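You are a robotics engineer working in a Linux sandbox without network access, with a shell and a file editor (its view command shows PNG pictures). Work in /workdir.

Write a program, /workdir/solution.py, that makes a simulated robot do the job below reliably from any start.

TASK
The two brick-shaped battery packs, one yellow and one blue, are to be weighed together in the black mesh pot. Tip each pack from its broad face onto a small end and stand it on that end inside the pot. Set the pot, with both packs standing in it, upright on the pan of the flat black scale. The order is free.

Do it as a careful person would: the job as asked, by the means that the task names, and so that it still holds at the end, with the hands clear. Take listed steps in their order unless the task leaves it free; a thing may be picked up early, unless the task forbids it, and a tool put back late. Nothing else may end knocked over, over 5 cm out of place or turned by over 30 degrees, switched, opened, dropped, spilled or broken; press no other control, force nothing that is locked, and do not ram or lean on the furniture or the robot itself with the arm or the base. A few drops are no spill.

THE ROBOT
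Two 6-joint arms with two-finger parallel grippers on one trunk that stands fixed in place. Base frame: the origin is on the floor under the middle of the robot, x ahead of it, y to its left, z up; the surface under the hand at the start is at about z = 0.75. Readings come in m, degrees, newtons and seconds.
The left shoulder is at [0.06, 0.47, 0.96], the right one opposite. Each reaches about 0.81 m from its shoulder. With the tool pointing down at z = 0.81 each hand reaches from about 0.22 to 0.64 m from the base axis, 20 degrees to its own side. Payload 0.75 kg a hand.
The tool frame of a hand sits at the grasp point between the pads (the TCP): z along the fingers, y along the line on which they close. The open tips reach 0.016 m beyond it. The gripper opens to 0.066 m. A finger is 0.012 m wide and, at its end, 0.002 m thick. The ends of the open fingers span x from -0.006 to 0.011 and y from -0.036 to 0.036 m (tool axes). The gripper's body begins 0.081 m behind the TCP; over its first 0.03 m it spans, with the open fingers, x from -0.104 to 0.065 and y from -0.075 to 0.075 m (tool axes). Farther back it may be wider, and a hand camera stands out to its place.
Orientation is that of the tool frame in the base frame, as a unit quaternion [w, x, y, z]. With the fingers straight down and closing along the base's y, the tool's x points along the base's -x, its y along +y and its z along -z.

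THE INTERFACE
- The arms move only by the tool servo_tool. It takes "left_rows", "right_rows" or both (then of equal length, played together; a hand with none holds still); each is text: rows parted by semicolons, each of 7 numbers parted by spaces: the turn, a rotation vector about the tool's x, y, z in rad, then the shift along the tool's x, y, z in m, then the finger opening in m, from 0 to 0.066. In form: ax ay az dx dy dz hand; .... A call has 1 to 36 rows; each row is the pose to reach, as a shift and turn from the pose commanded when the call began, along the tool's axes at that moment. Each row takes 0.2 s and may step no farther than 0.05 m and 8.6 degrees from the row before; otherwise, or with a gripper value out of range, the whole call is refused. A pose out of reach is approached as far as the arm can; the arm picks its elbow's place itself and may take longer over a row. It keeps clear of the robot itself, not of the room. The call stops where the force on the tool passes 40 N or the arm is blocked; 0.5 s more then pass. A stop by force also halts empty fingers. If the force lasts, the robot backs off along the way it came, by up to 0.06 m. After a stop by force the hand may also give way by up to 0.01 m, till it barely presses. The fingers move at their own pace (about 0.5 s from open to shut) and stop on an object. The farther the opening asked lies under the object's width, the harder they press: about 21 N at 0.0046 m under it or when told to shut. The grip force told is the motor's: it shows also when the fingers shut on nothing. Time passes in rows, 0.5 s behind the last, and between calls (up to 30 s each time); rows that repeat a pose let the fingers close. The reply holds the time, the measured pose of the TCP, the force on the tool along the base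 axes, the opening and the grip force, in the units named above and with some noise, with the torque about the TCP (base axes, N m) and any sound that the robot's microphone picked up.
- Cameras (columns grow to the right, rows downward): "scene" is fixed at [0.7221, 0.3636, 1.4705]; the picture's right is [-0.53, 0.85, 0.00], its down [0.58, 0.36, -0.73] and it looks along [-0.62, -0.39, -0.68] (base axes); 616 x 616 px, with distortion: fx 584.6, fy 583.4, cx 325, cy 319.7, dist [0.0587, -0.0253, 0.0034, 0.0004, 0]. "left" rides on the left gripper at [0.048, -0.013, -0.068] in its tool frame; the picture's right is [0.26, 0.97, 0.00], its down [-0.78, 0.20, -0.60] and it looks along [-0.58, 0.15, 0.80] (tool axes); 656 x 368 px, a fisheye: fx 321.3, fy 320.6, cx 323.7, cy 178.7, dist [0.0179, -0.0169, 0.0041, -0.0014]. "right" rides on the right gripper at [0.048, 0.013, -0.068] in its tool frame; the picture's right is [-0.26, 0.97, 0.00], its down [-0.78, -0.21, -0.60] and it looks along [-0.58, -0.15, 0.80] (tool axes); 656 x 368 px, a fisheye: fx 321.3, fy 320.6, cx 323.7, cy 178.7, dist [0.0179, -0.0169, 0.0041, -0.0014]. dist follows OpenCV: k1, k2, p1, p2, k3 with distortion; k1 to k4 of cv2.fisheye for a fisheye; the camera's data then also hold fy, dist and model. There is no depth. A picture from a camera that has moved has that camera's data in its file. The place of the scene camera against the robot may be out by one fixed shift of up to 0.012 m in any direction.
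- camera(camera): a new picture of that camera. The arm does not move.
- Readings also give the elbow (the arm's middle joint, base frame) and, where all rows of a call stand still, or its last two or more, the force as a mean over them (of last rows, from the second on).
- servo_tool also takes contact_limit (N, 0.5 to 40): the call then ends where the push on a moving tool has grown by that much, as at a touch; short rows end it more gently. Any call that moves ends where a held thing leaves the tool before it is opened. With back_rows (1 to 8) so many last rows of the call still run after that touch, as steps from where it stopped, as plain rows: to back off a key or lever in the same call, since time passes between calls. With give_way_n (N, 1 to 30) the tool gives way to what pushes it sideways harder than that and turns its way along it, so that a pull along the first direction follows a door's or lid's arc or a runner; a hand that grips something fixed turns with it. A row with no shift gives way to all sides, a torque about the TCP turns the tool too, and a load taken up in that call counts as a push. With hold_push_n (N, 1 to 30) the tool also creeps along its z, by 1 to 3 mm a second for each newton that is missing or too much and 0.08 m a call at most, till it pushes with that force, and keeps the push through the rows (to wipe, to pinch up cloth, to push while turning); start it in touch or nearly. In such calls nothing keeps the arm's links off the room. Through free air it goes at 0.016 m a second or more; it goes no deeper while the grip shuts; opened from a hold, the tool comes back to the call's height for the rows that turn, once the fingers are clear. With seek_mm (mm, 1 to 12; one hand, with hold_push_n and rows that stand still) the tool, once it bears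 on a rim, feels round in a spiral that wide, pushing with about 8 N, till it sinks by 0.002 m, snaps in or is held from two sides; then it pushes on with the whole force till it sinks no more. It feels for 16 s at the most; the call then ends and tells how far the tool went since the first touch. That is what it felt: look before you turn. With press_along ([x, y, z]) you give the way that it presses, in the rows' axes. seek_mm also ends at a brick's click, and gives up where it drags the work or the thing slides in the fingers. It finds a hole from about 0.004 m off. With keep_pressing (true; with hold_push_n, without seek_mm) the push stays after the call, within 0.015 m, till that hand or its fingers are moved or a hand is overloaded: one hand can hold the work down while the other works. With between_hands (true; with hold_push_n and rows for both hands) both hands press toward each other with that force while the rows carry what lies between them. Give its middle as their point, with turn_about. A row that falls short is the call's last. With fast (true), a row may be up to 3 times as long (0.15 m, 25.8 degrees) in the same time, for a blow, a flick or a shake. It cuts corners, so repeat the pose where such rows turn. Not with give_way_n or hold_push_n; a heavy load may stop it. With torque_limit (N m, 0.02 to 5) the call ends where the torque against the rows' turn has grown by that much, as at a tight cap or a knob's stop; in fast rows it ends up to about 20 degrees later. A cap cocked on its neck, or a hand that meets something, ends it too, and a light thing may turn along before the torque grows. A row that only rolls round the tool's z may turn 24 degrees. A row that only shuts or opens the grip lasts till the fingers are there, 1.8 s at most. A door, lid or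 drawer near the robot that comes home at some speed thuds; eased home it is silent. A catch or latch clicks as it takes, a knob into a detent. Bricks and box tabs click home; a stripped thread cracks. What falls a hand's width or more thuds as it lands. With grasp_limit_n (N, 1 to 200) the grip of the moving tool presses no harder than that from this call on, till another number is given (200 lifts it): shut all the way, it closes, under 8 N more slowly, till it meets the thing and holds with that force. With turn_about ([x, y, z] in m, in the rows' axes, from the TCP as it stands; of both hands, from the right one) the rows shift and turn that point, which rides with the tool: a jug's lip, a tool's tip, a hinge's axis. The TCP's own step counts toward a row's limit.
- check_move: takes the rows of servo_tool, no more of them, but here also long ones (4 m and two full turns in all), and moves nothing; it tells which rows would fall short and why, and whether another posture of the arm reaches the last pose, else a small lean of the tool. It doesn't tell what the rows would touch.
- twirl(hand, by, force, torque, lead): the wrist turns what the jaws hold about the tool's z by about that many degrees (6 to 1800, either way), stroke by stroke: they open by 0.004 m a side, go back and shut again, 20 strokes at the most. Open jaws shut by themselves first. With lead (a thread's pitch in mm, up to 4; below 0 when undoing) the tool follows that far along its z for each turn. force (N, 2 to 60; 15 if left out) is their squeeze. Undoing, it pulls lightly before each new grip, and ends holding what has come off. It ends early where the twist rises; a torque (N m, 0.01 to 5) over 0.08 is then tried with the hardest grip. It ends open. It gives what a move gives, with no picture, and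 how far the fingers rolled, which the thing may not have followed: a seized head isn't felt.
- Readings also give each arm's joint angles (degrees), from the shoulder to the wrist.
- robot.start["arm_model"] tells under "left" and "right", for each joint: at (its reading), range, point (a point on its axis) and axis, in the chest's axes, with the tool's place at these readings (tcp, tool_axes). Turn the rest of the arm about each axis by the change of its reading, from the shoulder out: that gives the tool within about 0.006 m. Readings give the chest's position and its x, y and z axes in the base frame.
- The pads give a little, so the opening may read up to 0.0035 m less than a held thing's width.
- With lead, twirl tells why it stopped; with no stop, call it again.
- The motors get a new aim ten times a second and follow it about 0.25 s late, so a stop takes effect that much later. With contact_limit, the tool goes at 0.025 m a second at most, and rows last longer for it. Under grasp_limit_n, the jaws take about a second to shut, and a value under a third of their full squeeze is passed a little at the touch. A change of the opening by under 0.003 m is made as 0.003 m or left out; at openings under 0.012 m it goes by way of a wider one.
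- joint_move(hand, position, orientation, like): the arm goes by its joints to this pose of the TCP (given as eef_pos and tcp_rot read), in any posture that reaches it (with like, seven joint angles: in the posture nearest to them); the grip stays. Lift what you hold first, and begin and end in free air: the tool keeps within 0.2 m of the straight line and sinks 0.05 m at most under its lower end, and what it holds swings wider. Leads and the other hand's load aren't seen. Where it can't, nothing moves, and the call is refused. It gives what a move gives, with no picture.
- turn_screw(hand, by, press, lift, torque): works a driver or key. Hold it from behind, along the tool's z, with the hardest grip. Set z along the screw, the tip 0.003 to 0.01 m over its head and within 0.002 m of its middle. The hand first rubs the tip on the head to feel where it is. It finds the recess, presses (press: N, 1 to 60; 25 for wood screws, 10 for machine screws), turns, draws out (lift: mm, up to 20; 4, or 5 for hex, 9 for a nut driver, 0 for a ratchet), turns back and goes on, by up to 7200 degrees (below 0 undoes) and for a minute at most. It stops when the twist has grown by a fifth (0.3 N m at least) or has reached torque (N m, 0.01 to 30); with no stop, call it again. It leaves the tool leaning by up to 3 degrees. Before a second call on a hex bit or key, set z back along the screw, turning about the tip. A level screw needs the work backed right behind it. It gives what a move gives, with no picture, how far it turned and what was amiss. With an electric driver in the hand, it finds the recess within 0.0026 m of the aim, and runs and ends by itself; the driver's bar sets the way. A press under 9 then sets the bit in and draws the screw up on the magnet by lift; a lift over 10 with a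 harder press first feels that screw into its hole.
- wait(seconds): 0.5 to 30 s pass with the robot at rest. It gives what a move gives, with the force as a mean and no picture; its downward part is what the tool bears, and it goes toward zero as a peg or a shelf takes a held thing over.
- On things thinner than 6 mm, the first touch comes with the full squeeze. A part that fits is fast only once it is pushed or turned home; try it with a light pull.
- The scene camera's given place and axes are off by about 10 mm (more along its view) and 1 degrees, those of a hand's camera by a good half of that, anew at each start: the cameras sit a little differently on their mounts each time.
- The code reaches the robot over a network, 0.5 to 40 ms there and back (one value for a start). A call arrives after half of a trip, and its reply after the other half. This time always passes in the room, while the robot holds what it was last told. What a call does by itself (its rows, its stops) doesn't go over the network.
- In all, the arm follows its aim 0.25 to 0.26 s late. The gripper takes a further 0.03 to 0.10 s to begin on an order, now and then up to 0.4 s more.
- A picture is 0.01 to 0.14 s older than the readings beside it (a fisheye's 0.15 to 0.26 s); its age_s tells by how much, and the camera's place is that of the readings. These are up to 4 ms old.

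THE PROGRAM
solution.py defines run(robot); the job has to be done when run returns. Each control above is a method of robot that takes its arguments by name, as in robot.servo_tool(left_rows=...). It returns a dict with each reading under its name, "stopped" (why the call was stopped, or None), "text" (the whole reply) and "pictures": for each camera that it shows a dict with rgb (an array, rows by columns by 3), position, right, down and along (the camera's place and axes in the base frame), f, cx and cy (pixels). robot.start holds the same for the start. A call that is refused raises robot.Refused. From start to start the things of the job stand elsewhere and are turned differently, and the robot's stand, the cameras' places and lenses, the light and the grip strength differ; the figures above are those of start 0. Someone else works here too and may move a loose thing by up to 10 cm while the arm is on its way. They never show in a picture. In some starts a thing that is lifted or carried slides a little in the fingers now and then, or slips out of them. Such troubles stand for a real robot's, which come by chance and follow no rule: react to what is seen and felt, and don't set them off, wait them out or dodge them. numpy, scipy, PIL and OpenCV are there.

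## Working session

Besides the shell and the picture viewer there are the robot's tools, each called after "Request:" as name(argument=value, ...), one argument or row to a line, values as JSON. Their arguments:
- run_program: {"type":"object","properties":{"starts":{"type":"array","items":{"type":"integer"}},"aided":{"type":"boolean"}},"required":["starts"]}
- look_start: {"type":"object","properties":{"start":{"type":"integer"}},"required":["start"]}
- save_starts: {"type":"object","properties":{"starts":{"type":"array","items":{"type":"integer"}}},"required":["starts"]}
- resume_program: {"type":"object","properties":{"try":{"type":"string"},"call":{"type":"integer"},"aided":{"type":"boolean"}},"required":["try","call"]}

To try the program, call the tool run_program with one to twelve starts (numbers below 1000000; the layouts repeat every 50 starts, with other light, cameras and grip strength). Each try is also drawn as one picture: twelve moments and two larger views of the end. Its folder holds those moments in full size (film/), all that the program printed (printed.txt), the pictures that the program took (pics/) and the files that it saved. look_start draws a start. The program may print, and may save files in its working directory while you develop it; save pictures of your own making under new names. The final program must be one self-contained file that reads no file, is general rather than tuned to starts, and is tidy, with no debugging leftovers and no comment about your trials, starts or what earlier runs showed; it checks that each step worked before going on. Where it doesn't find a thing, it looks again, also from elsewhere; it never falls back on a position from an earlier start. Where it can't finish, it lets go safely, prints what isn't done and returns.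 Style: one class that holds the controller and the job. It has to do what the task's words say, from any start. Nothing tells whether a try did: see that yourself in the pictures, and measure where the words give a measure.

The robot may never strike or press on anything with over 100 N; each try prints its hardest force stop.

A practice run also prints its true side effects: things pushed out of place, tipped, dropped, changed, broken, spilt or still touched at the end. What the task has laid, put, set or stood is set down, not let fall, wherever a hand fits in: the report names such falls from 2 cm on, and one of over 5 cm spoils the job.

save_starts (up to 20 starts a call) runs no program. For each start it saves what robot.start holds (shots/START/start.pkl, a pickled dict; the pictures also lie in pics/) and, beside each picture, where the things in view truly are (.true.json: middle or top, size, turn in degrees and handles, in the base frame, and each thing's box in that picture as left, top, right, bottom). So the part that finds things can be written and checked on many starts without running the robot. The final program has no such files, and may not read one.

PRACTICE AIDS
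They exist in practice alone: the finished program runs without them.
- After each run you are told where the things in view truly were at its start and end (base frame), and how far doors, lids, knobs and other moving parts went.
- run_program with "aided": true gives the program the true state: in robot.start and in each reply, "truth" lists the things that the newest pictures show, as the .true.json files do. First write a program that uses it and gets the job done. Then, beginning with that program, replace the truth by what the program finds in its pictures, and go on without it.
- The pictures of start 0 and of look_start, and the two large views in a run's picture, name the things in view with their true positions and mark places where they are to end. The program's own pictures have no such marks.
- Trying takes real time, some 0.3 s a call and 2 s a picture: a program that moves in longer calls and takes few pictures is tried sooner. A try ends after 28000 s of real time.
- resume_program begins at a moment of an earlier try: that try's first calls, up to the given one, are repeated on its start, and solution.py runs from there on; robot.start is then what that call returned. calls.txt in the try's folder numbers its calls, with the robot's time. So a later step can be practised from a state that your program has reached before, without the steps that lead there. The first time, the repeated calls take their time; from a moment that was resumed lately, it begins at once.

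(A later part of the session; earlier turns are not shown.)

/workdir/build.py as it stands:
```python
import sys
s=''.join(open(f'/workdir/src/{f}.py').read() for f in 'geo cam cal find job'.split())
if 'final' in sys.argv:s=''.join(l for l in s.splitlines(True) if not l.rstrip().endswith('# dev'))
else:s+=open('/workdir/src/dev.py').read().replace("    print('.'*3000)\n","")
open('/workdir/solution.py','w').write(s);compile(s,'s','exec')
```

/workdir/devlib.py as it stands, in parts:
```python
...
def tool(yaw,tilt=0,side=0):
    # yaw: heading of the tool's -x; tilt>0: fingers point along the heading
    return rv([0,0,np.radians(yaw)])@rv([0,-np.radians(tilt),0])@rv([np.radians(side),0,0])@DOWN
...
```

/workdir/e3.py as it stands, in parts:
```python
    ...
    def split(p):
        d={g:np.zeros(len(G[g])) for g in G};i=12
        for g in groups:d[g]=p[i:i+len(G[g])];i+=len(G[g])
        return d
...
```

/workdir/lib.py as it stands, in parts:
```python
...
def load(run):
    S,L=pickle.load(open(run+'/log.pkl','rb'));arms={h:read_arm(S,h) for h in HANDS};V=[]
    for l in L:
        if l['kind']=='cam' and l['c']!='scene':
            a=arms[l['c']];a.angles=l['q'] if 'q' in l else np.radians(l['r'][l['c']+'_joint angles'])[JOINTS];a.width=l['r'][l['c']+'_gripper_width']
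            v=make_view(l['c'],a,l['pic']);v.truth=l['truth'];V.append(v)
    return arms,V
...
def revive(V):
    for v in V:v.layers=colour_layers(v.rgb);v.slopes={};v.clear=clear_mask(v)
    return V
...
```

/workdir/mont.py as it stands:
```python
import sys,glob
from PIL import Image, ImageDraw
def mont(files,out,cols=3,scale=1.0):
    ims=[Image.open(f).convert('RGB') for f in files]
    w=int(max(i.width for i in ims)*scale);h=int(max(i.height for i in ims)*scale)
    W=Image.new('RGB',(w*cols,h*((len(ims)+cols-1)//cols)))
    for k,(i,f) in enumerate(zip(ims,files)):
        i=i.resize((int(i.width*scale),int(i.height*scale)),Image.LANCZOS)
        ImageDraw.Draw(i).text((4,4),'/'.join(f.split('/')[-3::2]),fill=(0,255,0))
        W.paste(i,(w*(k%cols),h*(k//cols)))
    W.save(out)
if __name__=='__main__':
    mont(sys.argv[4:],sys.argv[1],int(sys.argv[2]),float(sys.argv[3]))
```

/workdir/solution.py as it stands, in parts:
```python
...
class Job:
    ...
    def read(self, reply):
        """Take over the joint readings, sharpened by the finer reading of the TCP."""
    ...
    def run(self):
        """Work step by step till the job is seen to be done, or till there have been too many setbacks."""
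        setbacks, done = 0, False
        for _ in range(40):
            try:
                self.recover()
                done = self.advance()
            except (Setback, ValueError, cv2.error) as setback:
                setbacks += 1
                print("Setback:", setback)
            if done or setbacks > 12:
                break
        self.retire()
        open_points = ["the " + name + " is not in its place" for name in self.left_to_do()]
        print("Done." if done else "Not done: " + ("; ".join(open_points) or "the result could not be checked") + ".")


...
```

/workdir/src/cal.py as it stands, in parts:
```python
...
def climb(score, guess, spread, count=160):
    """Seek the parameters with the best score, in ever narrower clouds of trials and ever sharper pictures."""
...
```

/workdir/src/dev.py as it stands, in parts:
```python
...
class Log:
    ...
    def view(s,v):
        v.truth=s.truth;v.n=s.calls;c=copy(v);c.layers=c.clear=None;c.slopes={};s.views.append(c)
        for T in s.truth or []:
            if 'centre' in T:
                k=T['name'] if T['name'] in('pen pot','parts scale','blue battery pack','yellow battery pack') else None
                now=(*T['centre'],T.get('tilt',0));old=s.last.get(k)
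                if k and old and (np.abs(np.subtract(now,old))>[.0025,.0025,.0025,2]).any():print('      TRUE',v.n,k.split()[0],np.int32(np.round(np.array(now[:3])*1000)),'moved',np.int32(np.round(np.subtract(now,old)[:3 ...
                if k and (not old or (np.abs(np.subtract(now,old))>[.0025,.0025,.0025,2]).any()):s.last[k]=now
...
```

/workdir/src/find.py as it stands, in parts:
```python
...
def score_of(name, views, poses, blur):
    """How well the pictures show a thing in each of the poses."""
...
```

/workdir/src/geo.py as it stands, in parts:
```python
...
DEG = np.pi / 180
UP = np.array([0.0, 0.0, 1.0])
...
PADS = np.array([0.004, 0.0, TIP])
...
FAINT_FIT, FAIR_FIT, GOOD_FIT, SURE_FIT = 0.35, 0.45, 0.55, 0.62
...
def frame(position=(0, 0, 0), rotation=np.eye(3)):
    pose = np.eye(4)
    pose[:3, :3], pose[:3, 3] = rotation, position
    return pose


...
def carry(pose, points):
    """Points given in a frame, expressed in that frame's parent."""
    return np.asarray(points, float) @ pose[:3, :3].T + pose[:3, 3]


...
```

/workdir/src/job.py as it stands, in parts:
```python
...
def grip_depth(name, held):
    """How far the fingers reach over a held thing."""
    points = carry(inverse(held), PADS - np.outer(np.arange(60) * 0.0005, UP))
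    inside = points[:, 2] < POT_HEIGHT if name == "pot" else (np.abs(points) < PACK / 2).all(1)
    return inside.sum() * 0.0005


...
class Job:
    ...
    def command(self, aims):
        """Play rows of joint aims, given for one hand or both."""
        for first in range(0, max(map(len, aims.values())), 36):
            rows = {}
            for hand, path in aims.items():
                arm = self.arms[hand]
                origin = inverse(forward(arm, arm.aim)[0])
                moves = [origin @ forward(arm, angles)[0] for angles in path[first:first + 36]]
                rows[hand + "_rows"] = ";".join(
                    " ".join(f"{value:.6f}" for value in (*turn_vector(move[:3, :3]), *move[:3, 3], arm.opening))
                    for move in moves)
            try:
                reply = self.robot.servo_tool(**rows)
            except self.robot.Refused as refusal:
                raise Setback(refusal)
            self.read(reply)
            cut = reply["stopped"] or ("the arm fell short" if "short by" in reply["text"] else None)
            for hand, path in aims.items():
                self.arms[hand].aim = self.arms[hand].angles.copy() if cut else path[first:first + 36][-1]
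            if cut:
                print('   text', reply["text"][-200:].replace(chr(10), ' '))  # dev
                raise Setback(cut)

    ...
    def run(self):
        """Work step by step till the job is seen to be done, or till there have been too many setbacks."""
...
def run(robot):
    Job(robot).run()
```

```bash
cd /workdir && P=runs/037_start1030/pics; python mont.py m.png 3 0.75 $P/268_right.png $P/279_right.png $P/281_right.png $P/284_right.png $P/289_right.png $P/295_right.png $P/299_right.png $P/301_right.png $P/303_right.png $P/305_right.png $P/307_right.png $P/399_right.png
```

```text
(no output)
```

View /workdir/m.png

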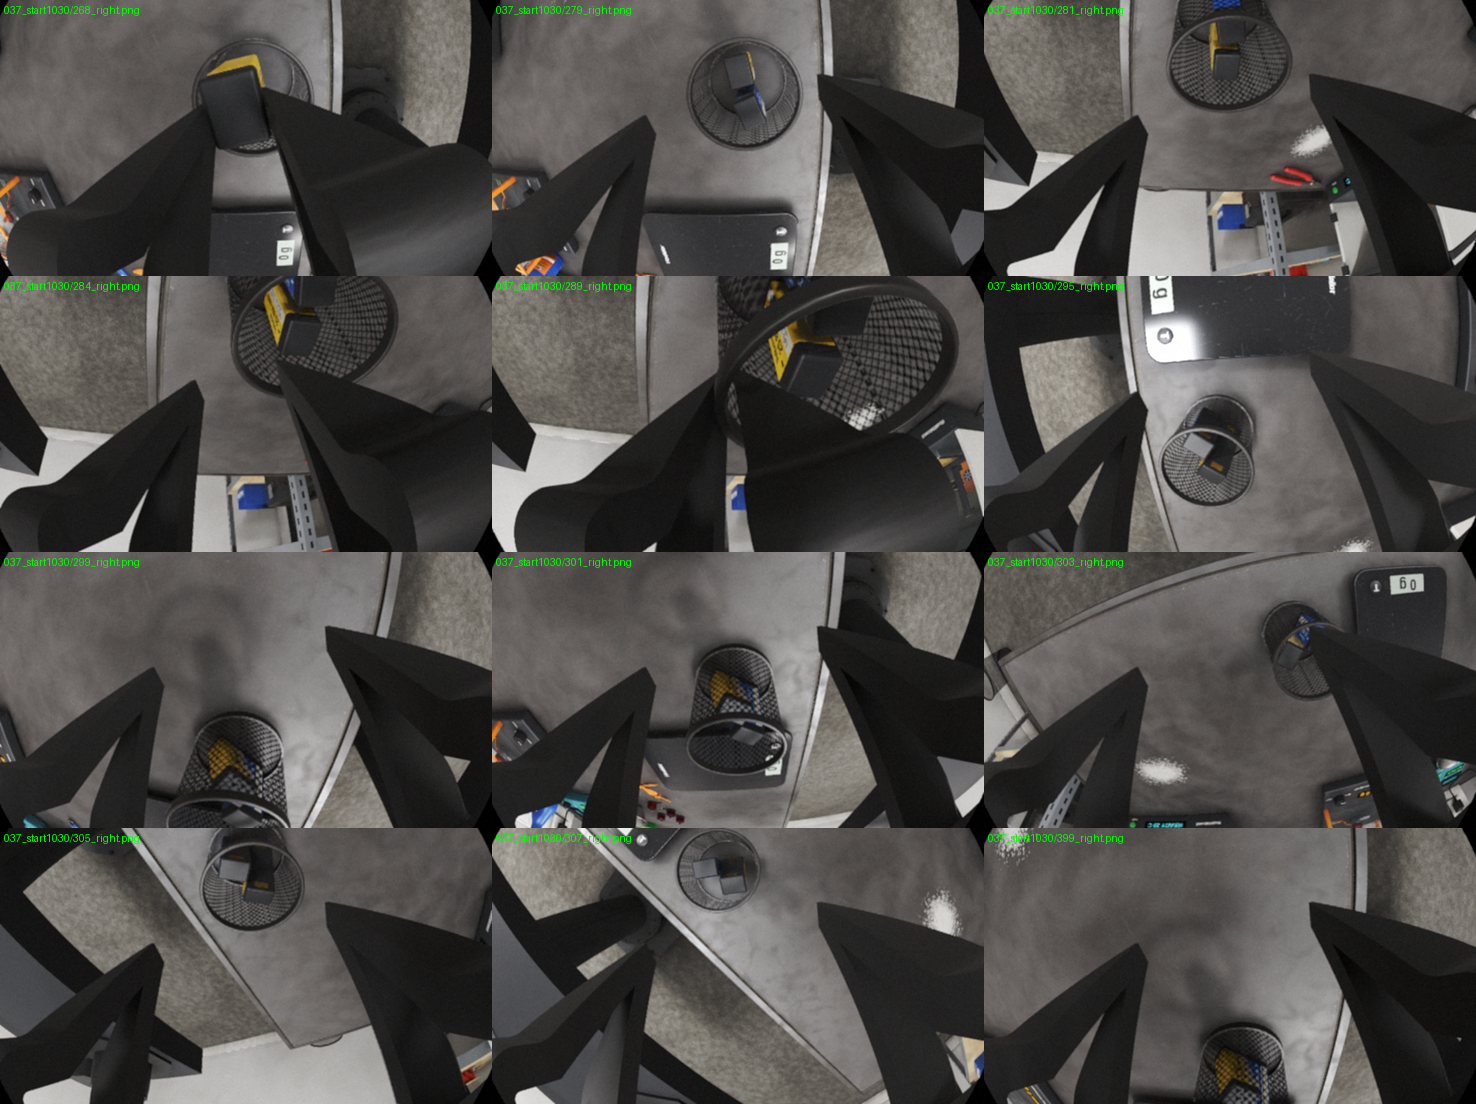

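```bash
cd /workdir && P=runs/037_start1030/pics; ls $P | grep png | sort -n | awk -F_ '$1>=396 && $1<620' | tr '\n' ' '; for n in 279 281 284 289 295 299; do cat $P/${n}_right.json | cut -c1-45; echo; done; awk '$1>225 && $1<275' runs/037_start1030/calls.txt | tr '\n' ';' | sed 's/servo_tool/S/g;s/camera/C/g'
```

```text
396_left.png 397_right.png 399_right.png 401_right.png 403_right.png 408_right.png 410_right.png 418_right.png 420_right.png 422_right.png 424_right.png 426_right.png 429_left.png 430_right.png 433_left.png 434_right.png 436_left.png 437_right.png 439_left.png 440_right.png 442_left.png 443_right.png 445_left.png 446_right.png 448_left.png 449_right.png 451_left.png 452_right.png 454_left.png 455_right.png 457_left.png 458_right.png 460_left.png 461_right.png 464_left.png 465_right.png 467_left.png 468_right.png 470_left.png 471_right.png 473_left.png 474_right.png 476_left.png 477_right.png 479_left.png 480_right.png 482_left.png 483_right.png 485_left.png 486_right.png 488_left.png 489_right.png 492_left.png 493_right.png 495_left.png 496_right.png 498_left.png 499_right.png 501_left.png 502_right.png 504_left.png 505_right.png 507_left.png 508_right.png 510_left.png 511_right.png 513_left.png 514_right.png 516_right.png 518_right.png 521_right.png 523_right.png 526_left.png 527_right.png 529_left.png 530_right.png 532_left.png 533_right.png 535_left.png 536_right.png 538_left.png 539_right.png 541_left.png 542_right.png 544_left.png 545_right.png 548_left.png 549_right.png 551_left.png 552_right.png 554_left.png 555_right.png 557_left.png 558_right.png 560_left.png 561_right.png 563_left.png 564_right.png 566_left.png 567_right.png 569_left.png 570_right.png 572_left.png 573_right.png 575_left.png 576_right.png 578_left.png 579_right.png 582_left.png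 583_right.png 585_left.png 586_right.png 588_left.png 589_right.png 591_left.png 592_right.png 594_left.png 595_right.png 597_left.png 598_right.png 600_left.png 601_right.png 603_left.png 604_right.png 606_left.png 607_right.png 609_left.png 610_right.png 612_right.png 614_right.png 617_right.png 619_right.png {"position": [0.4392, -0.3541, 1.0195], "righ

{"position": [0.4072, -0.2264, 0.9711], "righ

{"position": [0.3871, -0.2665, 0.9329], "righ

{"position": [0.3927, -0.2794, 0.9296], "righ

{"position": [0.5018, -0.129, 1.0205], "right

{"position": [0.4616, -0.3805, 0.9402], "righ

226 461.6 s S;227 462.6 s S;228 463.9 s S;229 466.9 s S;230 466.9 s C;231 472.8 s S;232 472.8 s C;233 475.7 s S;234 477.3 s S;235 477.3 s C;236 479.3 s S;237 481.5 s S;238 483.8 s S;239 485.8 s S;240 487.3 s S;241 488.7 s S;242 490.2 s S;243 492.6 s S;244 495.1 s S;245 495.2 s C;246 503.3 s S;247 503.4 s C;248 506.2 s S;249 506.2 s C;250 509.1 s S;251 510.0 s S;252 511.4 s S;253 514.3 s S;254 514.4 s C;255 519.4 s S;256 520.7 s S;257 522.2 s S;258 524.6 s S;259 529.2 s S;260 529.2 s C;261 537.5 s S;262 539.3 s S;263 539.3 s C;264 542.8 s S;265 542.8 s C;266 549.0 s S;267 549.0 s C;268 555.4 s S;269 555.4 s C;270 559.9 s S;271 560.0 s C;272 567.5 s S;273 571.4 s S;274 571.5 s C;
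```

```bash
cd /workdir && P=runs/037_start1030/pics; python mont.py m.png 3 0.75 $P/401_right.png $P/403_right.png $P/408_right.png $P/410_right.png $P/418_right.png $P/420_right.png $P/422_right.png $P/424_right.png $P/426_right.png $P/516_right.png $P/518_right.png $P/521_right.png; cp $P/420_right.png m0.png
```

```text
(no output)
```

View /workdir/m.png

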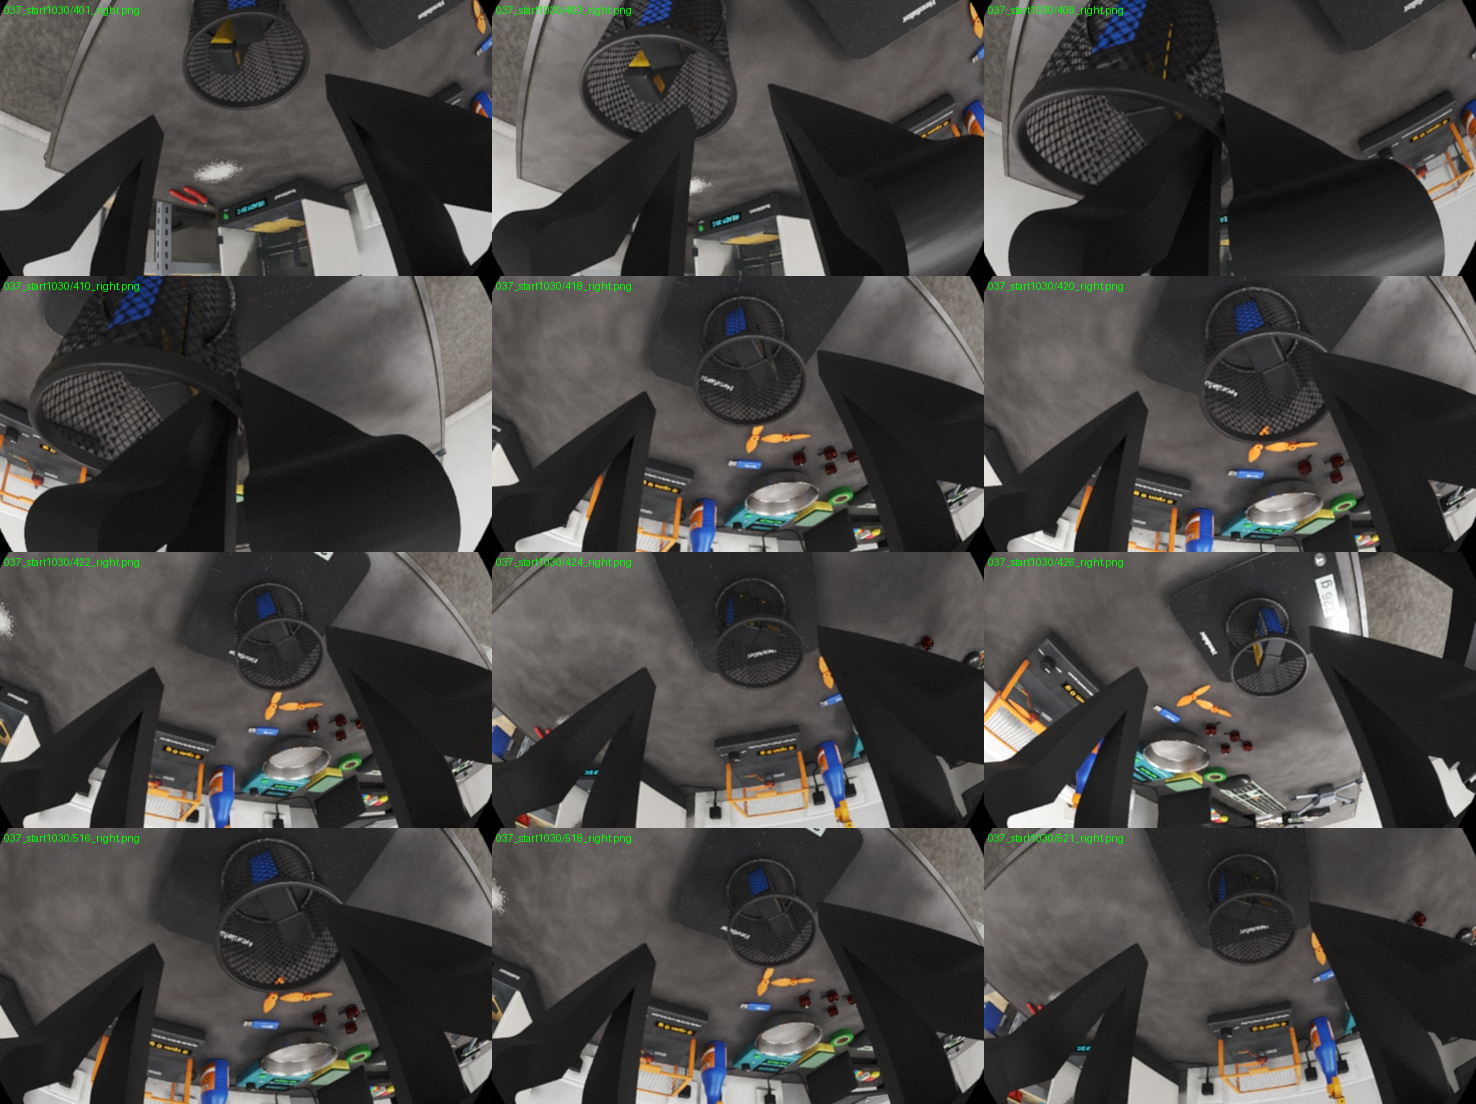

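```bash
cd /workdir && python build.py && sed -i 's/setbacks > 12/setbacks > 3/' solution.py && grep -c "setbacks > 3" solution.py
```

```text
1
```

Request:
run_program(
  starts=[1030],
  aided=true,
)

```text
start 1030: the program ran to its end; ended at 571 s after 276 calls; force stops 0; side effects: none; picture: runs/038_start1030/film.png
truly, at the start (base frame, m): yellow battery pack middle [0.58, -0.26, 0.76], turned 52.0 degrees; blue battery pack middle [0.38, 0.278, 0.76], turned 92.0 degrees; pen pot middle [0.551, 0.225, 0.799], turned -25.0 degrees; parts scale pan top [0.518, -0.07, 0.768], turned -90.0 degrees; parts scale tare button middle [0.414, -0.125, 0.769], slid to -0.0 (shut 0.0, open 0.002); parts scale middle [0.5, -0.07, 0.759], turned -90.0 degrees; orange propeller middle [0.673, 0.027, 0.753], turned 13.0 degrees; brushless motor middle [0.649, 0.218, 0.762], turned -70.0 degrees; orange propeller middle [0.655, 0.075, 0.753], turned -62.0 degrees; brushless motor middle [0.662, 0.169, 0.762], turned -25.0 degrees
truly, at the end (base frame, m): yellow battery pack middle [0.53, -0.056, 0.807], turned -109.0 degrees; pen pot top [0.517, -0.073, 0.772], turned -76.0 degrees; blue battery pack middle [0.503, -0.057, 0.807], turned -109.0 degrees; pen pot middle [0.517, -0.073, 0.817], turned -76.0 degrees; parts scale pan top [0.518, -0.07, 0.768], turned -90.0 degrees; parts scale tare button middle [0.414, -0.125, 0.769], slid to -0.0 (shut 0.0, open 0.002); vented cover middle [0.519, 0.72, 0.796], turned -90.0 degrees; drone frame middle [0.515, 0.737, 0.78], turned -90.0 degrees
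truly, parts that move: parts scale tare button slides from 0 (shut) to 2 (open) mm: -0 at the start, -0 to -0 on the way, -0 at the end; printer door turns from 0 (shut) to 115 (open) degrees: 0 at the start, 0 to 0 on the way, 0 at the end; throttle dial turns from 0 (shut) to 180 (open) degrees: 0 at the start, 0 to 0 on the way, 0 at the end; keypad point key slides from 0 (shut) to 1 (open) mm: -0 at the start, -0 to -0 on the way, -0 at the end; keypad enter key slides from 0 (shut) to 1 (open) mm: -0 at the start, -0 to -0 on the way, -0 at the end; keypad zero key slides from 0 (shut) to 1 (open) mm: -0 at the start, -0 to -0 on the way, -0 at the end; keypad three key slides from 0 (shut) to 1 (open) mm: -0 at the start, -0 to -0 on the way, -0 at the end; right arrow key slides from 0 (shut) to 1 (open) mm: -0 at the start, -0 to -0 on the way, -0 at the end
                                                                                                                                                                                                                                                                                                                                                                                                                                                                                                                                                                                                                                                                                                                                                                                                                                                                                                                                                                                                                                                                                                                                                                                                                                                                                                                                                                                                                                                                                                                                                                               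                                                                                                                                                                                                                                                                                                                                                                                                                                                                                                                                                                                                                                                                                                                                                                                                                                                                                                                                                                                                                   .
```

```bash
cd /workdir && cp final_v3.py solution.py; grep -v "^   home\|^   set\|nominal\|depth\|gripped" runs/038_start1030/printed.txt | tail -75 | cut -c1-150
```

```text
   plan yellow ('right', 1.34, array([ 0.57, -0.39,  0.75]), 80, 0)
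  #175 t364 confirm yellow [ 583 -257  760] up 2 fit 0.76 err [3.8 2.4 0.7] tilt 0
  #177 t366 confirm yellow [ 583 -257  759] up 2 fit 0.77 err [ 4.   2.6 -0.2] tilt 0
      TRUE 182 yellow [ 579 -258  804] moved [-1  2 44] tilt 1
   slide yellow [-0.32 -0.27 -1.04] [-0.17  1.33 -0.45] 0.75 [0.47]
  #182 t374 held yellow [ 583 -255  804] up 2 fit 0.75 err [4.5 2.  0.1] tilt 1
      TRUE 184 yellow [ 562 -390  778] moved [ -17 -132  -26] tilt 2
   slide yellow [0.53 0.26 1.5 ] [0.03 0.57 0.68] 0.7 [0.41]
  #184 t381 held yellow [ 566 -387  779] up 2 fit 0.70 err [4.8 2.  1.4] tilt 2
      TRUE 193 yellow [ 565 -392  760] moved [  3  -2 -18] tilt 0
  #193 t396 confirm yellow [ 569 -390  761] up 2 fit 0.76 err [4.5 1.1 1.9] tilt 0
   plan yellow ('right', 1.03, array([ 0.54, -0.39,  0.75]), 80, 60)
  #196 t405 confirm yellow [ 570 -389  759] up 2 fit 0.76 err [ 5.4  2.2 -0.6] tilt 0
  #198 t408 confirm yellow [ 570 -390  760] up 2 fit 0.78 err [5.8 1.6 0.3] tilt 0
      TRUE 204 yellow [ 564 -390  799] moved [-1  2 39] tilt 1
   slide yellow [ 3.   -0.71  1.5 ] [ 0.06 -0.18 -0.03] 0.74 [0.32]
  #204 t416 held yellow [ 569 -387  798] up 2 fit 0.74 err [ 5.3  2.  -0.8] tilt 1
      TRUE 207 yellow [ 532 -389  806] moved [-32   1   7] tilt 90
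   slide yellow [0.03 0.17 0.04] [ 1.65 -0.84  0.01] 0.66 [0.63]
  #207 t426 held yellow [ 537 -385  806] up 0 fit 0.66 err [5.1 3.3 0.6] tilt 90
      TRUE 218 yellow [ 533 -390  785] moved [  1  -1 -21] tilt 90
  #218 t445 confirm pot [ 448 -315  750] up 2 fit 0.81 err [3.2 2.4 0.7] tilt 0
  #218 t445 confirm yellow [ 537 -388  785] up 0 fit 0.65 err [4.4 1.6 0.8] tilt 90
   plan yellow ('right', 0.59, array([ 0.45, -0.33,  0.76]), 104, -15)
  #220 t452 confirm yellow [ 537 -387  786] up 0 fit 0.73 err [4.4 2.6 1.6] tilt 90
  #222 t456 confirm yellow [ 538 -388  786] up 0 fit 0.64 err [5.1 2.  1.3] tilt 90
      TRUE 230 yellow [ 532 -388  824] moved [-1  2 39] tilt 92
   slide yellow [-0.02 -0.97  1.07] [0.75 0.55 0.31] 0.69 [0.54]
  #230 t466 held yellow [ 536 -387  824] up 0 fit 0.69 err [4.5 0.7 0.2] tilt 92
      TRUE 232 yellow [ 371 -332  904] moved [-161   56   80] tilt 91
   slide yellow [-0.97 -0.35  3.98] [ 0.35 -0.13  0.23] 0.68 [0.48]
  #232 t474 held yellow [ 376 -331  903] up 0 fit 0.68 err [ 5.9  0.9 -0.4] tilt 91
  #232 t474 confirm pot [ 449 -316  750] up 2 fit 0.64 err [4.8 1.5 0.8] tilt 0
      TRUE 235 yellow [ 448 -335  891] moved [ 77  -3 -13] tilt 92
  #235 t479 confirm pot [ 451 -319  752] up 2 fit 0.50 err [ 6.3 -1.5  2.6] tilt 0
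      TRUE 245 yellow [ 448 -334  789] moved [   0    1 -102] tilt 90
  #245 t497 confirm pot [ 449 -317  752] up 2 fit 0.67 err [4.1 0.8 2.4] tilt 0
  #245 t497 confirm blue [ 444 -298  787] up 0 fit 0.54 err [ 3.8 -0.2 -2. ] tilt 90
  #245 t497 confirm yellow [ 451 -332  790] up 0 fit 0.62 err [3.2 1.6 1.8] tilt 90
   plan pot ('right', 1.47, array([ 0.52, -0.07,  0.77]), 0, 20)
  #248 t507 confirm pot [ 450 -316  751] up 2 fit 0.71 err [5.2 1.2 1.3] tilt 0
  #250 t510 confirm pot [ 450 -317  751] up 2 fit 0.63 err [5.7 0.8 1.2] tilt 0
      TRUE 255 yellow [ 452 -335  805] moved [ 4 -1 16] tilt 96
      TRUE 255 blue [ 452 -308  805] moved [ 11 -10  16] tilt 84
      TRUE 255 pen [ 437 -322  817] moved [-8 -4 18] tilt 6
   slide pot [2.69 0.26 0.41] [ 0.37 -0.08 -0.2 ] 0.37 [0.29]
  #255 t518 held pot [ 448 -315  791] up 2 fit 0.37 err [11.9  7.  23. ] tilt 6
      TRUE 257 yellow [533 -56 807] moved [ 81 279   2] tilt 91
      TRUE 257 blue [506 -57 807] moved [ 54 251   2] tilt 89
      TRUE 257 pen [520 -72 818] moved [ 83 250   1] tilt 1
   slide pot [ 2.79 -0.41 21.15] [ 2.64 -0.04 -0.06] 0.53 [0.29]
  #257 t525 held pot [524 -70 768] up 2 fit 0.53 err [ 5.   3.4 -0.6] tilt 1
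      TRUE 265 yellow [530 -56 807] moved [-3  0  0] tilt 90
      TRUE 265 blue [503 -57 807] moved [-3  0  0] tilt 90
      TRUE 265 pen [517 -73 817] moved [-3 -1 -1] tilt 0
  #265 t541 confirm pot [520 -70 768] up 2 fit 0.65 err [3.  2.6 0.5] tilt 0
  #265 t541 confirm scale [502 -71 770] up 2 fit 0.38 err [ 2.7 -1.6  2.8] tilt 0
  #265 t541 confirm blue [499 -65 808] up 0 fit 0.39 err [-3.4 -8.4  1.8] tilt 90
  #265 t541 confirm yellow [532 -75 806] up 0 fit 0.37 err [  2.5 -19.6  -0.5] tilt 90
  #267 t548 confirm pot [520 -70 769] up 2 fit 0.69 err [3.  2.6 1.9] tilt 0
  #267 t548 confirm blue [504 -74 810] up 0 fit 0.42 err [  1.9 -17.9   3.1] tilt 90
  #269 t554 confirm pot [519 -70 768] up 2 fit 0.64 err [2.7 2.1 0.4] tilt 0
  #269 t554 confirm blue [500 -60 803] up 0 fit 0.37 err [-2.1 -3.6 -3.9] tilt 90
  #269 t554 find [0.6  0.37 0.31] blue [506 -55 806] up 0 fit 0.60 err [ 3.1  1.2 -0.1] tilt 90
  #269 t554 confirm scale [503 -68 765] up 2 fit 0.79 err [ 3.6  1.5 -2.1] tilt 0
  #269 t554 confirm yellow [529 -75 804] up 0 fit 0.30 err [ -0.7 -19.9  -2.8] tilt 90
  #271 t559 confirm pot [519 -70 769] up 2 fit 0.69 err [2.8 2.6 1. ] tilt 0
  #271 t559 confirm yellow [537 -56 807] up 0 fit 0.34 err [ 7.  -0.5  0.7] tilt 90
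  #273 t562 confirm pot [520 -70 768] up 2 fit 0.67 err [3.3 2.9 0.1] tilt 0
  #273 t562 confirm yellow [542 -64 809] up 0 fit 0.33 err [12.1 -8.1  2.5] tilt 90
  #275 t566 confirm pot [519 -68 765] up 2 fit 0.70 err [ 2.8  4.2 -2. ] tilt 0
  #275 t566 confirm yellow [531 -57 810] up 0 fit 0.51 err [ 1.5 -1.8  3.4] tilt 90
Done.
peak MB 391
                                                                                                                                                      
```

```bash
cd /workdir && md5sum solution.py final_v3.py && python - <<'EOF'
import re,glob,numpy as np
R=[]
for d in sorted(glob.glob('runs/02[5-9]*')+glob.glob('runs/03*')):
    try:L=open(d+'/printed.txt').read().splitlines()
    except: continue
    first=False
    for l in L:
        if 'gripped' in l:first=True
        m=re.match(r'\s+#(\d+) t\d+ held pot \[.*fit (\S+) err \[(.*?)\] tilt (\S+)',l)
        if m:R.append((d[5:],int(m[1]),first,float(m[2]),[float(x) for x in m[3].split()],m[4]))
        if ' held ' in l:first=False
print(len(R),'pot checks;',sum(r[3]<=.45 for r in R),'with fit<=0.45')
for r in R:
    if r[3]<=.47 or abs(r[4][2])>5:print(r)
EOF
cat devlib.py | head -40; sed -n 1,30p e14.py
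```

```text
88b248532f093eed9239792363d06be2  solution.py
88b248532f093eed9239792363d06be2  final_v3.py
133 pot checks; 10 with fit<=0.45
('029_start30', 120, True, 0.52, [8.1, 5.4, -7.3], '2')
('029_start30', 122, False, 0.53, [7.9, -7.1, -7.6], '2')
('029_start30', 269, True, 0.46, [3.7, 1.6, 1.5], '2')
('030_start180', 112, True, 0.49, [9.6, 7.2, -6.7], '2')
('030_start180', 114, False, 0.5, [9.3, -8.6, -6.2], '3')
('030_start180', 247, True, 0.47, [5.4, -4.5, -10.2], '3')
('030_start180', 249, False, 0.49, [10.4, 3.1, -12.5], '4')
('031_start119', 94, True, 0.4, [4.6, 2.7, 0.8], '4')
('031_start119', 96, False, 0.41, [7.2, 2.2, 2.3], '5')
('031_start152', 94, True, 0.46, [0.5, -3.1, -0.6], '1')
('031_start152', 96, False, 0.44, [-2.0, -1.9, -1.5], '2')
('034_start214', 93, True, 0.41, [0.8, 3.5, 1.4], '4')
('034_start214', 95, False, 0.42, [10.6, 4.0, -5.5], '4')
('034_start94', 94, True, 0.45, [3.0, 2.0, -0.5], '1')
('034_start94', 96, False, 0.47, [2.6, -1.0, 0.8], '3')
('036_start253', 103, True, 0.42, [-8.1, -0.1, -13.9], '8')
('036_start253', 105, False, 0.41, [-8.2, 3.7, -6.9], '8')
('036_start264', 96, True, 0.43, [-1.4, 7.7, -2.4], '8')
('036_start364', 100, True, 0.46, [1.7, 9.5, 2.3], '6')
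('038_start1030', 255, True, 0.37, [11.9, 7.0, 23.0], '6')
import pickle,time
DOWN=np.diag([-1.,1,-1])
def tool(yaw,tilt=0,side=0):
    # yaw: heading of the tool's -x; tilt>0: fingers point along the heading
    return rv([0,0,np.radians(yaw)])@rv([0,-np.radians(tilt),0])@rv([np.radians(side),0,0])@DOWN
class Dev:
    def __init__(s,robot):
        s.robot=robot;s.log=[];s.cmd={h:pose(robot.start,h) for h in('left','right')};s.g={'left':.066,'right':.066};s.r=robot.start
        s.start={k:v for k,v in robot.start.items()}
    def go(s,h,p,R,g=None,step=0.03,hold=1,**kw):
        if g is not None:s.g[h]=g
        p0,R0=s.cmd[h]
        d=R0.T@(np.array(p)-p0); w=lg(R0.T@R)
        n=min(36-hold,int(max(np.linalg.norm(d)/step,np.linalg.norm(w)/0.14,1))+1)
        rows=';'.join(' '.join('%.5f'%v for v in [*(w*min(k,n)/n),*(d*min(k,n)/n),s.g[h]]) for k in range(1,n+1+hold))
        r=s.robot.servo_tool(**{h+'_rows':rows},**kw); s.r=r
        s.cmd[h]=(np.array(p),R)
        pm,Rm=pose(r,h)
        print(h,'t',r['time_s'],'err',np.round((pm-p)*1000,1),np.round(np.degrees(lg(Rm@R.T)),2),r['stopped'],r[h+'_contact_force'],r[h+'_gripper_width'],[v for k,v in r.items() if 'short' in k])
        s.log.append(dict(kind='move',h=h,cmd=s.cmd[h],r=r)); return r
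    def cam(s,c):
        r=s.robot.camera(camera=c); s.log.append(dict(kind='cam',c=c,pic=r['pictures'][c],r=s.r,truth=r.get('truth')))
    def save(s): pickle.dump((s.start,s.log),open('log.pkl','wb'))
os_=__import__('os');os_.environ['PARTS']='geo cam cal find job'
exec(open('lib.py').read())
import io,contextlib
from multiprocessing import Pool
def fit(name,view,held,spread,swingsets):
    spread=np.array(spread)
    def poses(slides):
        moves = np.tile(np.eye(4), (len(slides), 1, 1))
        moves[:, :3, :3], moves[:, :3, 3] = Rotation.from_rotvec(slides[:, 3:]).as_matrix(), slides[:, :3]
        return frame(PADS) @ moves @ frame(-PADS) @ held
    def score(slides, blur):
        return score_of(name, [view], view.tool @ poses(slides), blur) - 0.014 * np.log1p((slides / spread) ** 2).sum(1)
    shifts = [np.zeros(3)] + [way * length for way in (UP, -view.tool[2, :3]) for length in (0.006, 0.015)]
    found = []
    for swings in swingsets:
        found += [climb(score, np.r_[shift, 0, angle, 0], spread, 240) for angle in swings for shift in shifts[::2 if angle else 1]]
        slide, f = max(found, key=lambda entry: entry[1])
        if f > GOOD_FIT: break
    return poses(slide[None])[0], f, slide
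def one(run):
    cv2.setNumThreads(1);out=[]
    try:arms,V,T,M,C=pickle.load(open(f'{run}/job.pkl','rb'))
    except Exception:return out
    V={v.n:v for v in V}
    for i,(tag,name,pose,_,ns) in enumerate(T):
        if tag=='nominal' and name!='pot' and not hasattr(V[ns[0]],'over'):
            v=revive([V[ns[0]]])[0];tt=[t for t in v.truth if t['name']==FULL[name] and 'centre' in t]
            if not tt:continue
            tt=tt[0];kind='tip' if abs(v.held[1,1])>.7 else 'top'
            if kind=='tip' and abs(v.tool[2,2])>.8:kind='lay'
```

```bash
cd /workdir && grep -n "def revive" -A12 lib.py; grep -n "FULL" lib.py | head -3; cat > e26.py <<'EOF'
"""held-pot fits: present search against a wider one"""
import os;os.environ['PARTS']='geo cam cal find job'
exec(open('lib.py').read())
from multiprocessing import Pool
def fit(name,view,held,lengths):
    spread=np.array([0.005, 0.002, 0.005, 0.05, 0.06, 0.01])
    def poses(slides):
        moves = np.tile(np.eye(4), (len(slides), 1, 1))
        moves[:, :3, :3], moves[:, :3, 3] = Rotation.from_rotvec(slides[:, 3:]).as_matrix(), slides[:, :3]
        return frame(PADS) @ moves @ frame(-PADS) @ held
    def score(slides, blur):
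        return score_of(name, [view], view.tool @ poses(slides), blur) - 0.014 * np.log1p((slides / spread) ** 2).sum(1)
    shifts = [np.zeros(3)] + [way * length for way in (UP, -view.tool[2, :3]) for length in (0.006, 0.015)]
    found = []
    for swings in ([0.0], [-0.2, 0.2], [-0.4, 0.4]):
        found += [climb(score, np.r_[shift, 0, angle, 0], spread, 240) for angle in swings for shift in shifts[::2 if angle else 1]]
        slide, f = max(found, key=lambda entry: entry[1])
        if f > GOOD_FIT: break
    A=(poses(slide[None])[0], f, slide)
    if f<=GOOD_FIT:
        found += [climb(score, np.r_[way*l, 0, 0, 0], spread, 240) for way in (UP, -view.tool[2, :3]) for l in lengths]
        slide, f = max(found, key=lambda entry: entry[1])
    return A,(poses(slide[None])[0], f, slide)
def one(run):
    cv2.setNumThreads(1);out=[]
    try:arms,V,T,M,C=pickle.load(open(f'{run}/job.pkl','rb'))
    except Exception:return out
    V={v.n:v for v in V}
    for i,(tag,name,pose,_,ns) in enumerate(T):
        if tag=='nominal' and name=='pot' and T[i+1][3]<=.55:
            v=revive([V[ns[0]]])[0];tt=[t for t in v.truth if t['name']=='pen pot' and 'centre' in t]
            if not tt:continue
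            r=fit(name,v,v.held,(0.023,))
            e=[(carry(v.tool@h,(0,0,.049))-tt[0]['centre'])*1000 for h,_,_ in r]
            out.append((run[5:],v.n,round(r[0][1],2),e[0].round(0),round(r[1][1],2),e[1].round(0),(r[1][2][:3]*1000).round(0),(r[1][2][3:]/DEG).round(0),tt[0].get('tilt'),round(grip_depth('pot',r[1][0]),3)))
    return out
with Pool(2) as p:
    for o in p.imap(one,sorted(glob.glob('runs/029*')+glob.glob('runs/03*'))):
        for r in o:
            if r[2]<.47 or r[4]!=r[2]:print(*r,flush=True)
EOF
OPENBLAS_NUM_THREADS=1 timeout 550 python e26.py
```

```text
24:def revive(V):
25-    for v in V:v.layers=colour_layers(v.rgb);v.slopes={};v.clear=clear_mask(v)
26-    return V
27-FULL={'pot':'pen pot','scale':'parts scale','blue':'blue battery pack','yellow':'yellow battery pack'}
28-def true_pose(v,name):
29-    for t in v.truth or []:
30-        if t['name']==FULL[name] and 'centre' in t:
31-            c=np.array(t['centre'])
32-            if name=='pot':return frame(c-UP*.049)
33-            if name=='scale':return frame(c+UP*.009,turn(UP*(t['yaw']+90)*DEG))
34-            if t['tilt']<10:return frame(c,turn(UP*t['yaw']*DEG))
35-            return frame(c)@RESTS[0]
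36-def upgrade(arms):
27:FULL={'pot':'pen pot','scale':'parts scale','blue':'blue battery pack','yellow':'yellow battery pack'}
30:        if t['name']==FULL[name] and 'centre' in t:
031_start119 94 0.4 [5. 3. 1.] 0.4 [5. 3. 1.] [-5. -0. -1.] [ 4. -2. -0.] 4 0.026
031_start119 96 0.41 [7. 2. 2.] 0.41 [7. 2. 2.] [-7. -1. -2.] [ 1. -1.  0.] 5 0.029
031_start152 94 0.46 [ 0. -3. -1.] 0.46 [ 0. -3. -1.] [-1.  1.  1.] [ 2. -0. -0.] 1 0.026
031_start152 96 0.44 [-2. -2. -1.] 0.44 [-2. -2. -1.] [-0.  0.  0.] [0. 0. 0.] 2 0.026
034_start214 93 0.41 [1. 3. 1.] 0.41 [1. 3. 1.] [-3. -0. -0.] [ 1. -0. -0.] 4 0.027
034_start214 95 0.42 [11.  4. -6.] 0.42 [11.  4. -6.] [-9.  0. 10.] [ 0.  4. -0.] 4 0.022
034_start94 94 0.45 [ 3.  2. -0.] 0.45 [ 3.  2. -0.] [-4. -1.  2.] [1. 1. 0.] 1 0.024
036_start253 103 0.42 [ -8.  -0. -14.] 0.42 [ -8.  -0. -14.] [ 0.  0. 16.] [-1. 13. -0.] 8 0.019
036_start253 105 0.41 [-8.  4. -7.] 0.41 [-8.  4. -7.] [-1.  1. 10.] [-0. 11. -0.] 8 0.025
036_start264 96 0.43 [-1.  8. -2.] 0.43 [-1.  8. -2.] [-6.  1.  8.] [-1. -0. -0.] 8 0.022
036_start364 100 0.46 [ 2. 10.  2.] 0.46 [ 2. 10.  2.] [-8. -0. -1.] [ 2. -0. -0.] 6 0.03
038_start1030 255 0.37 [12.  7. 23.] 0.46 [ 8. -1. -2.] [ 4. -2. 23.] [ 4. -2. -0.] 6 0.0
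```

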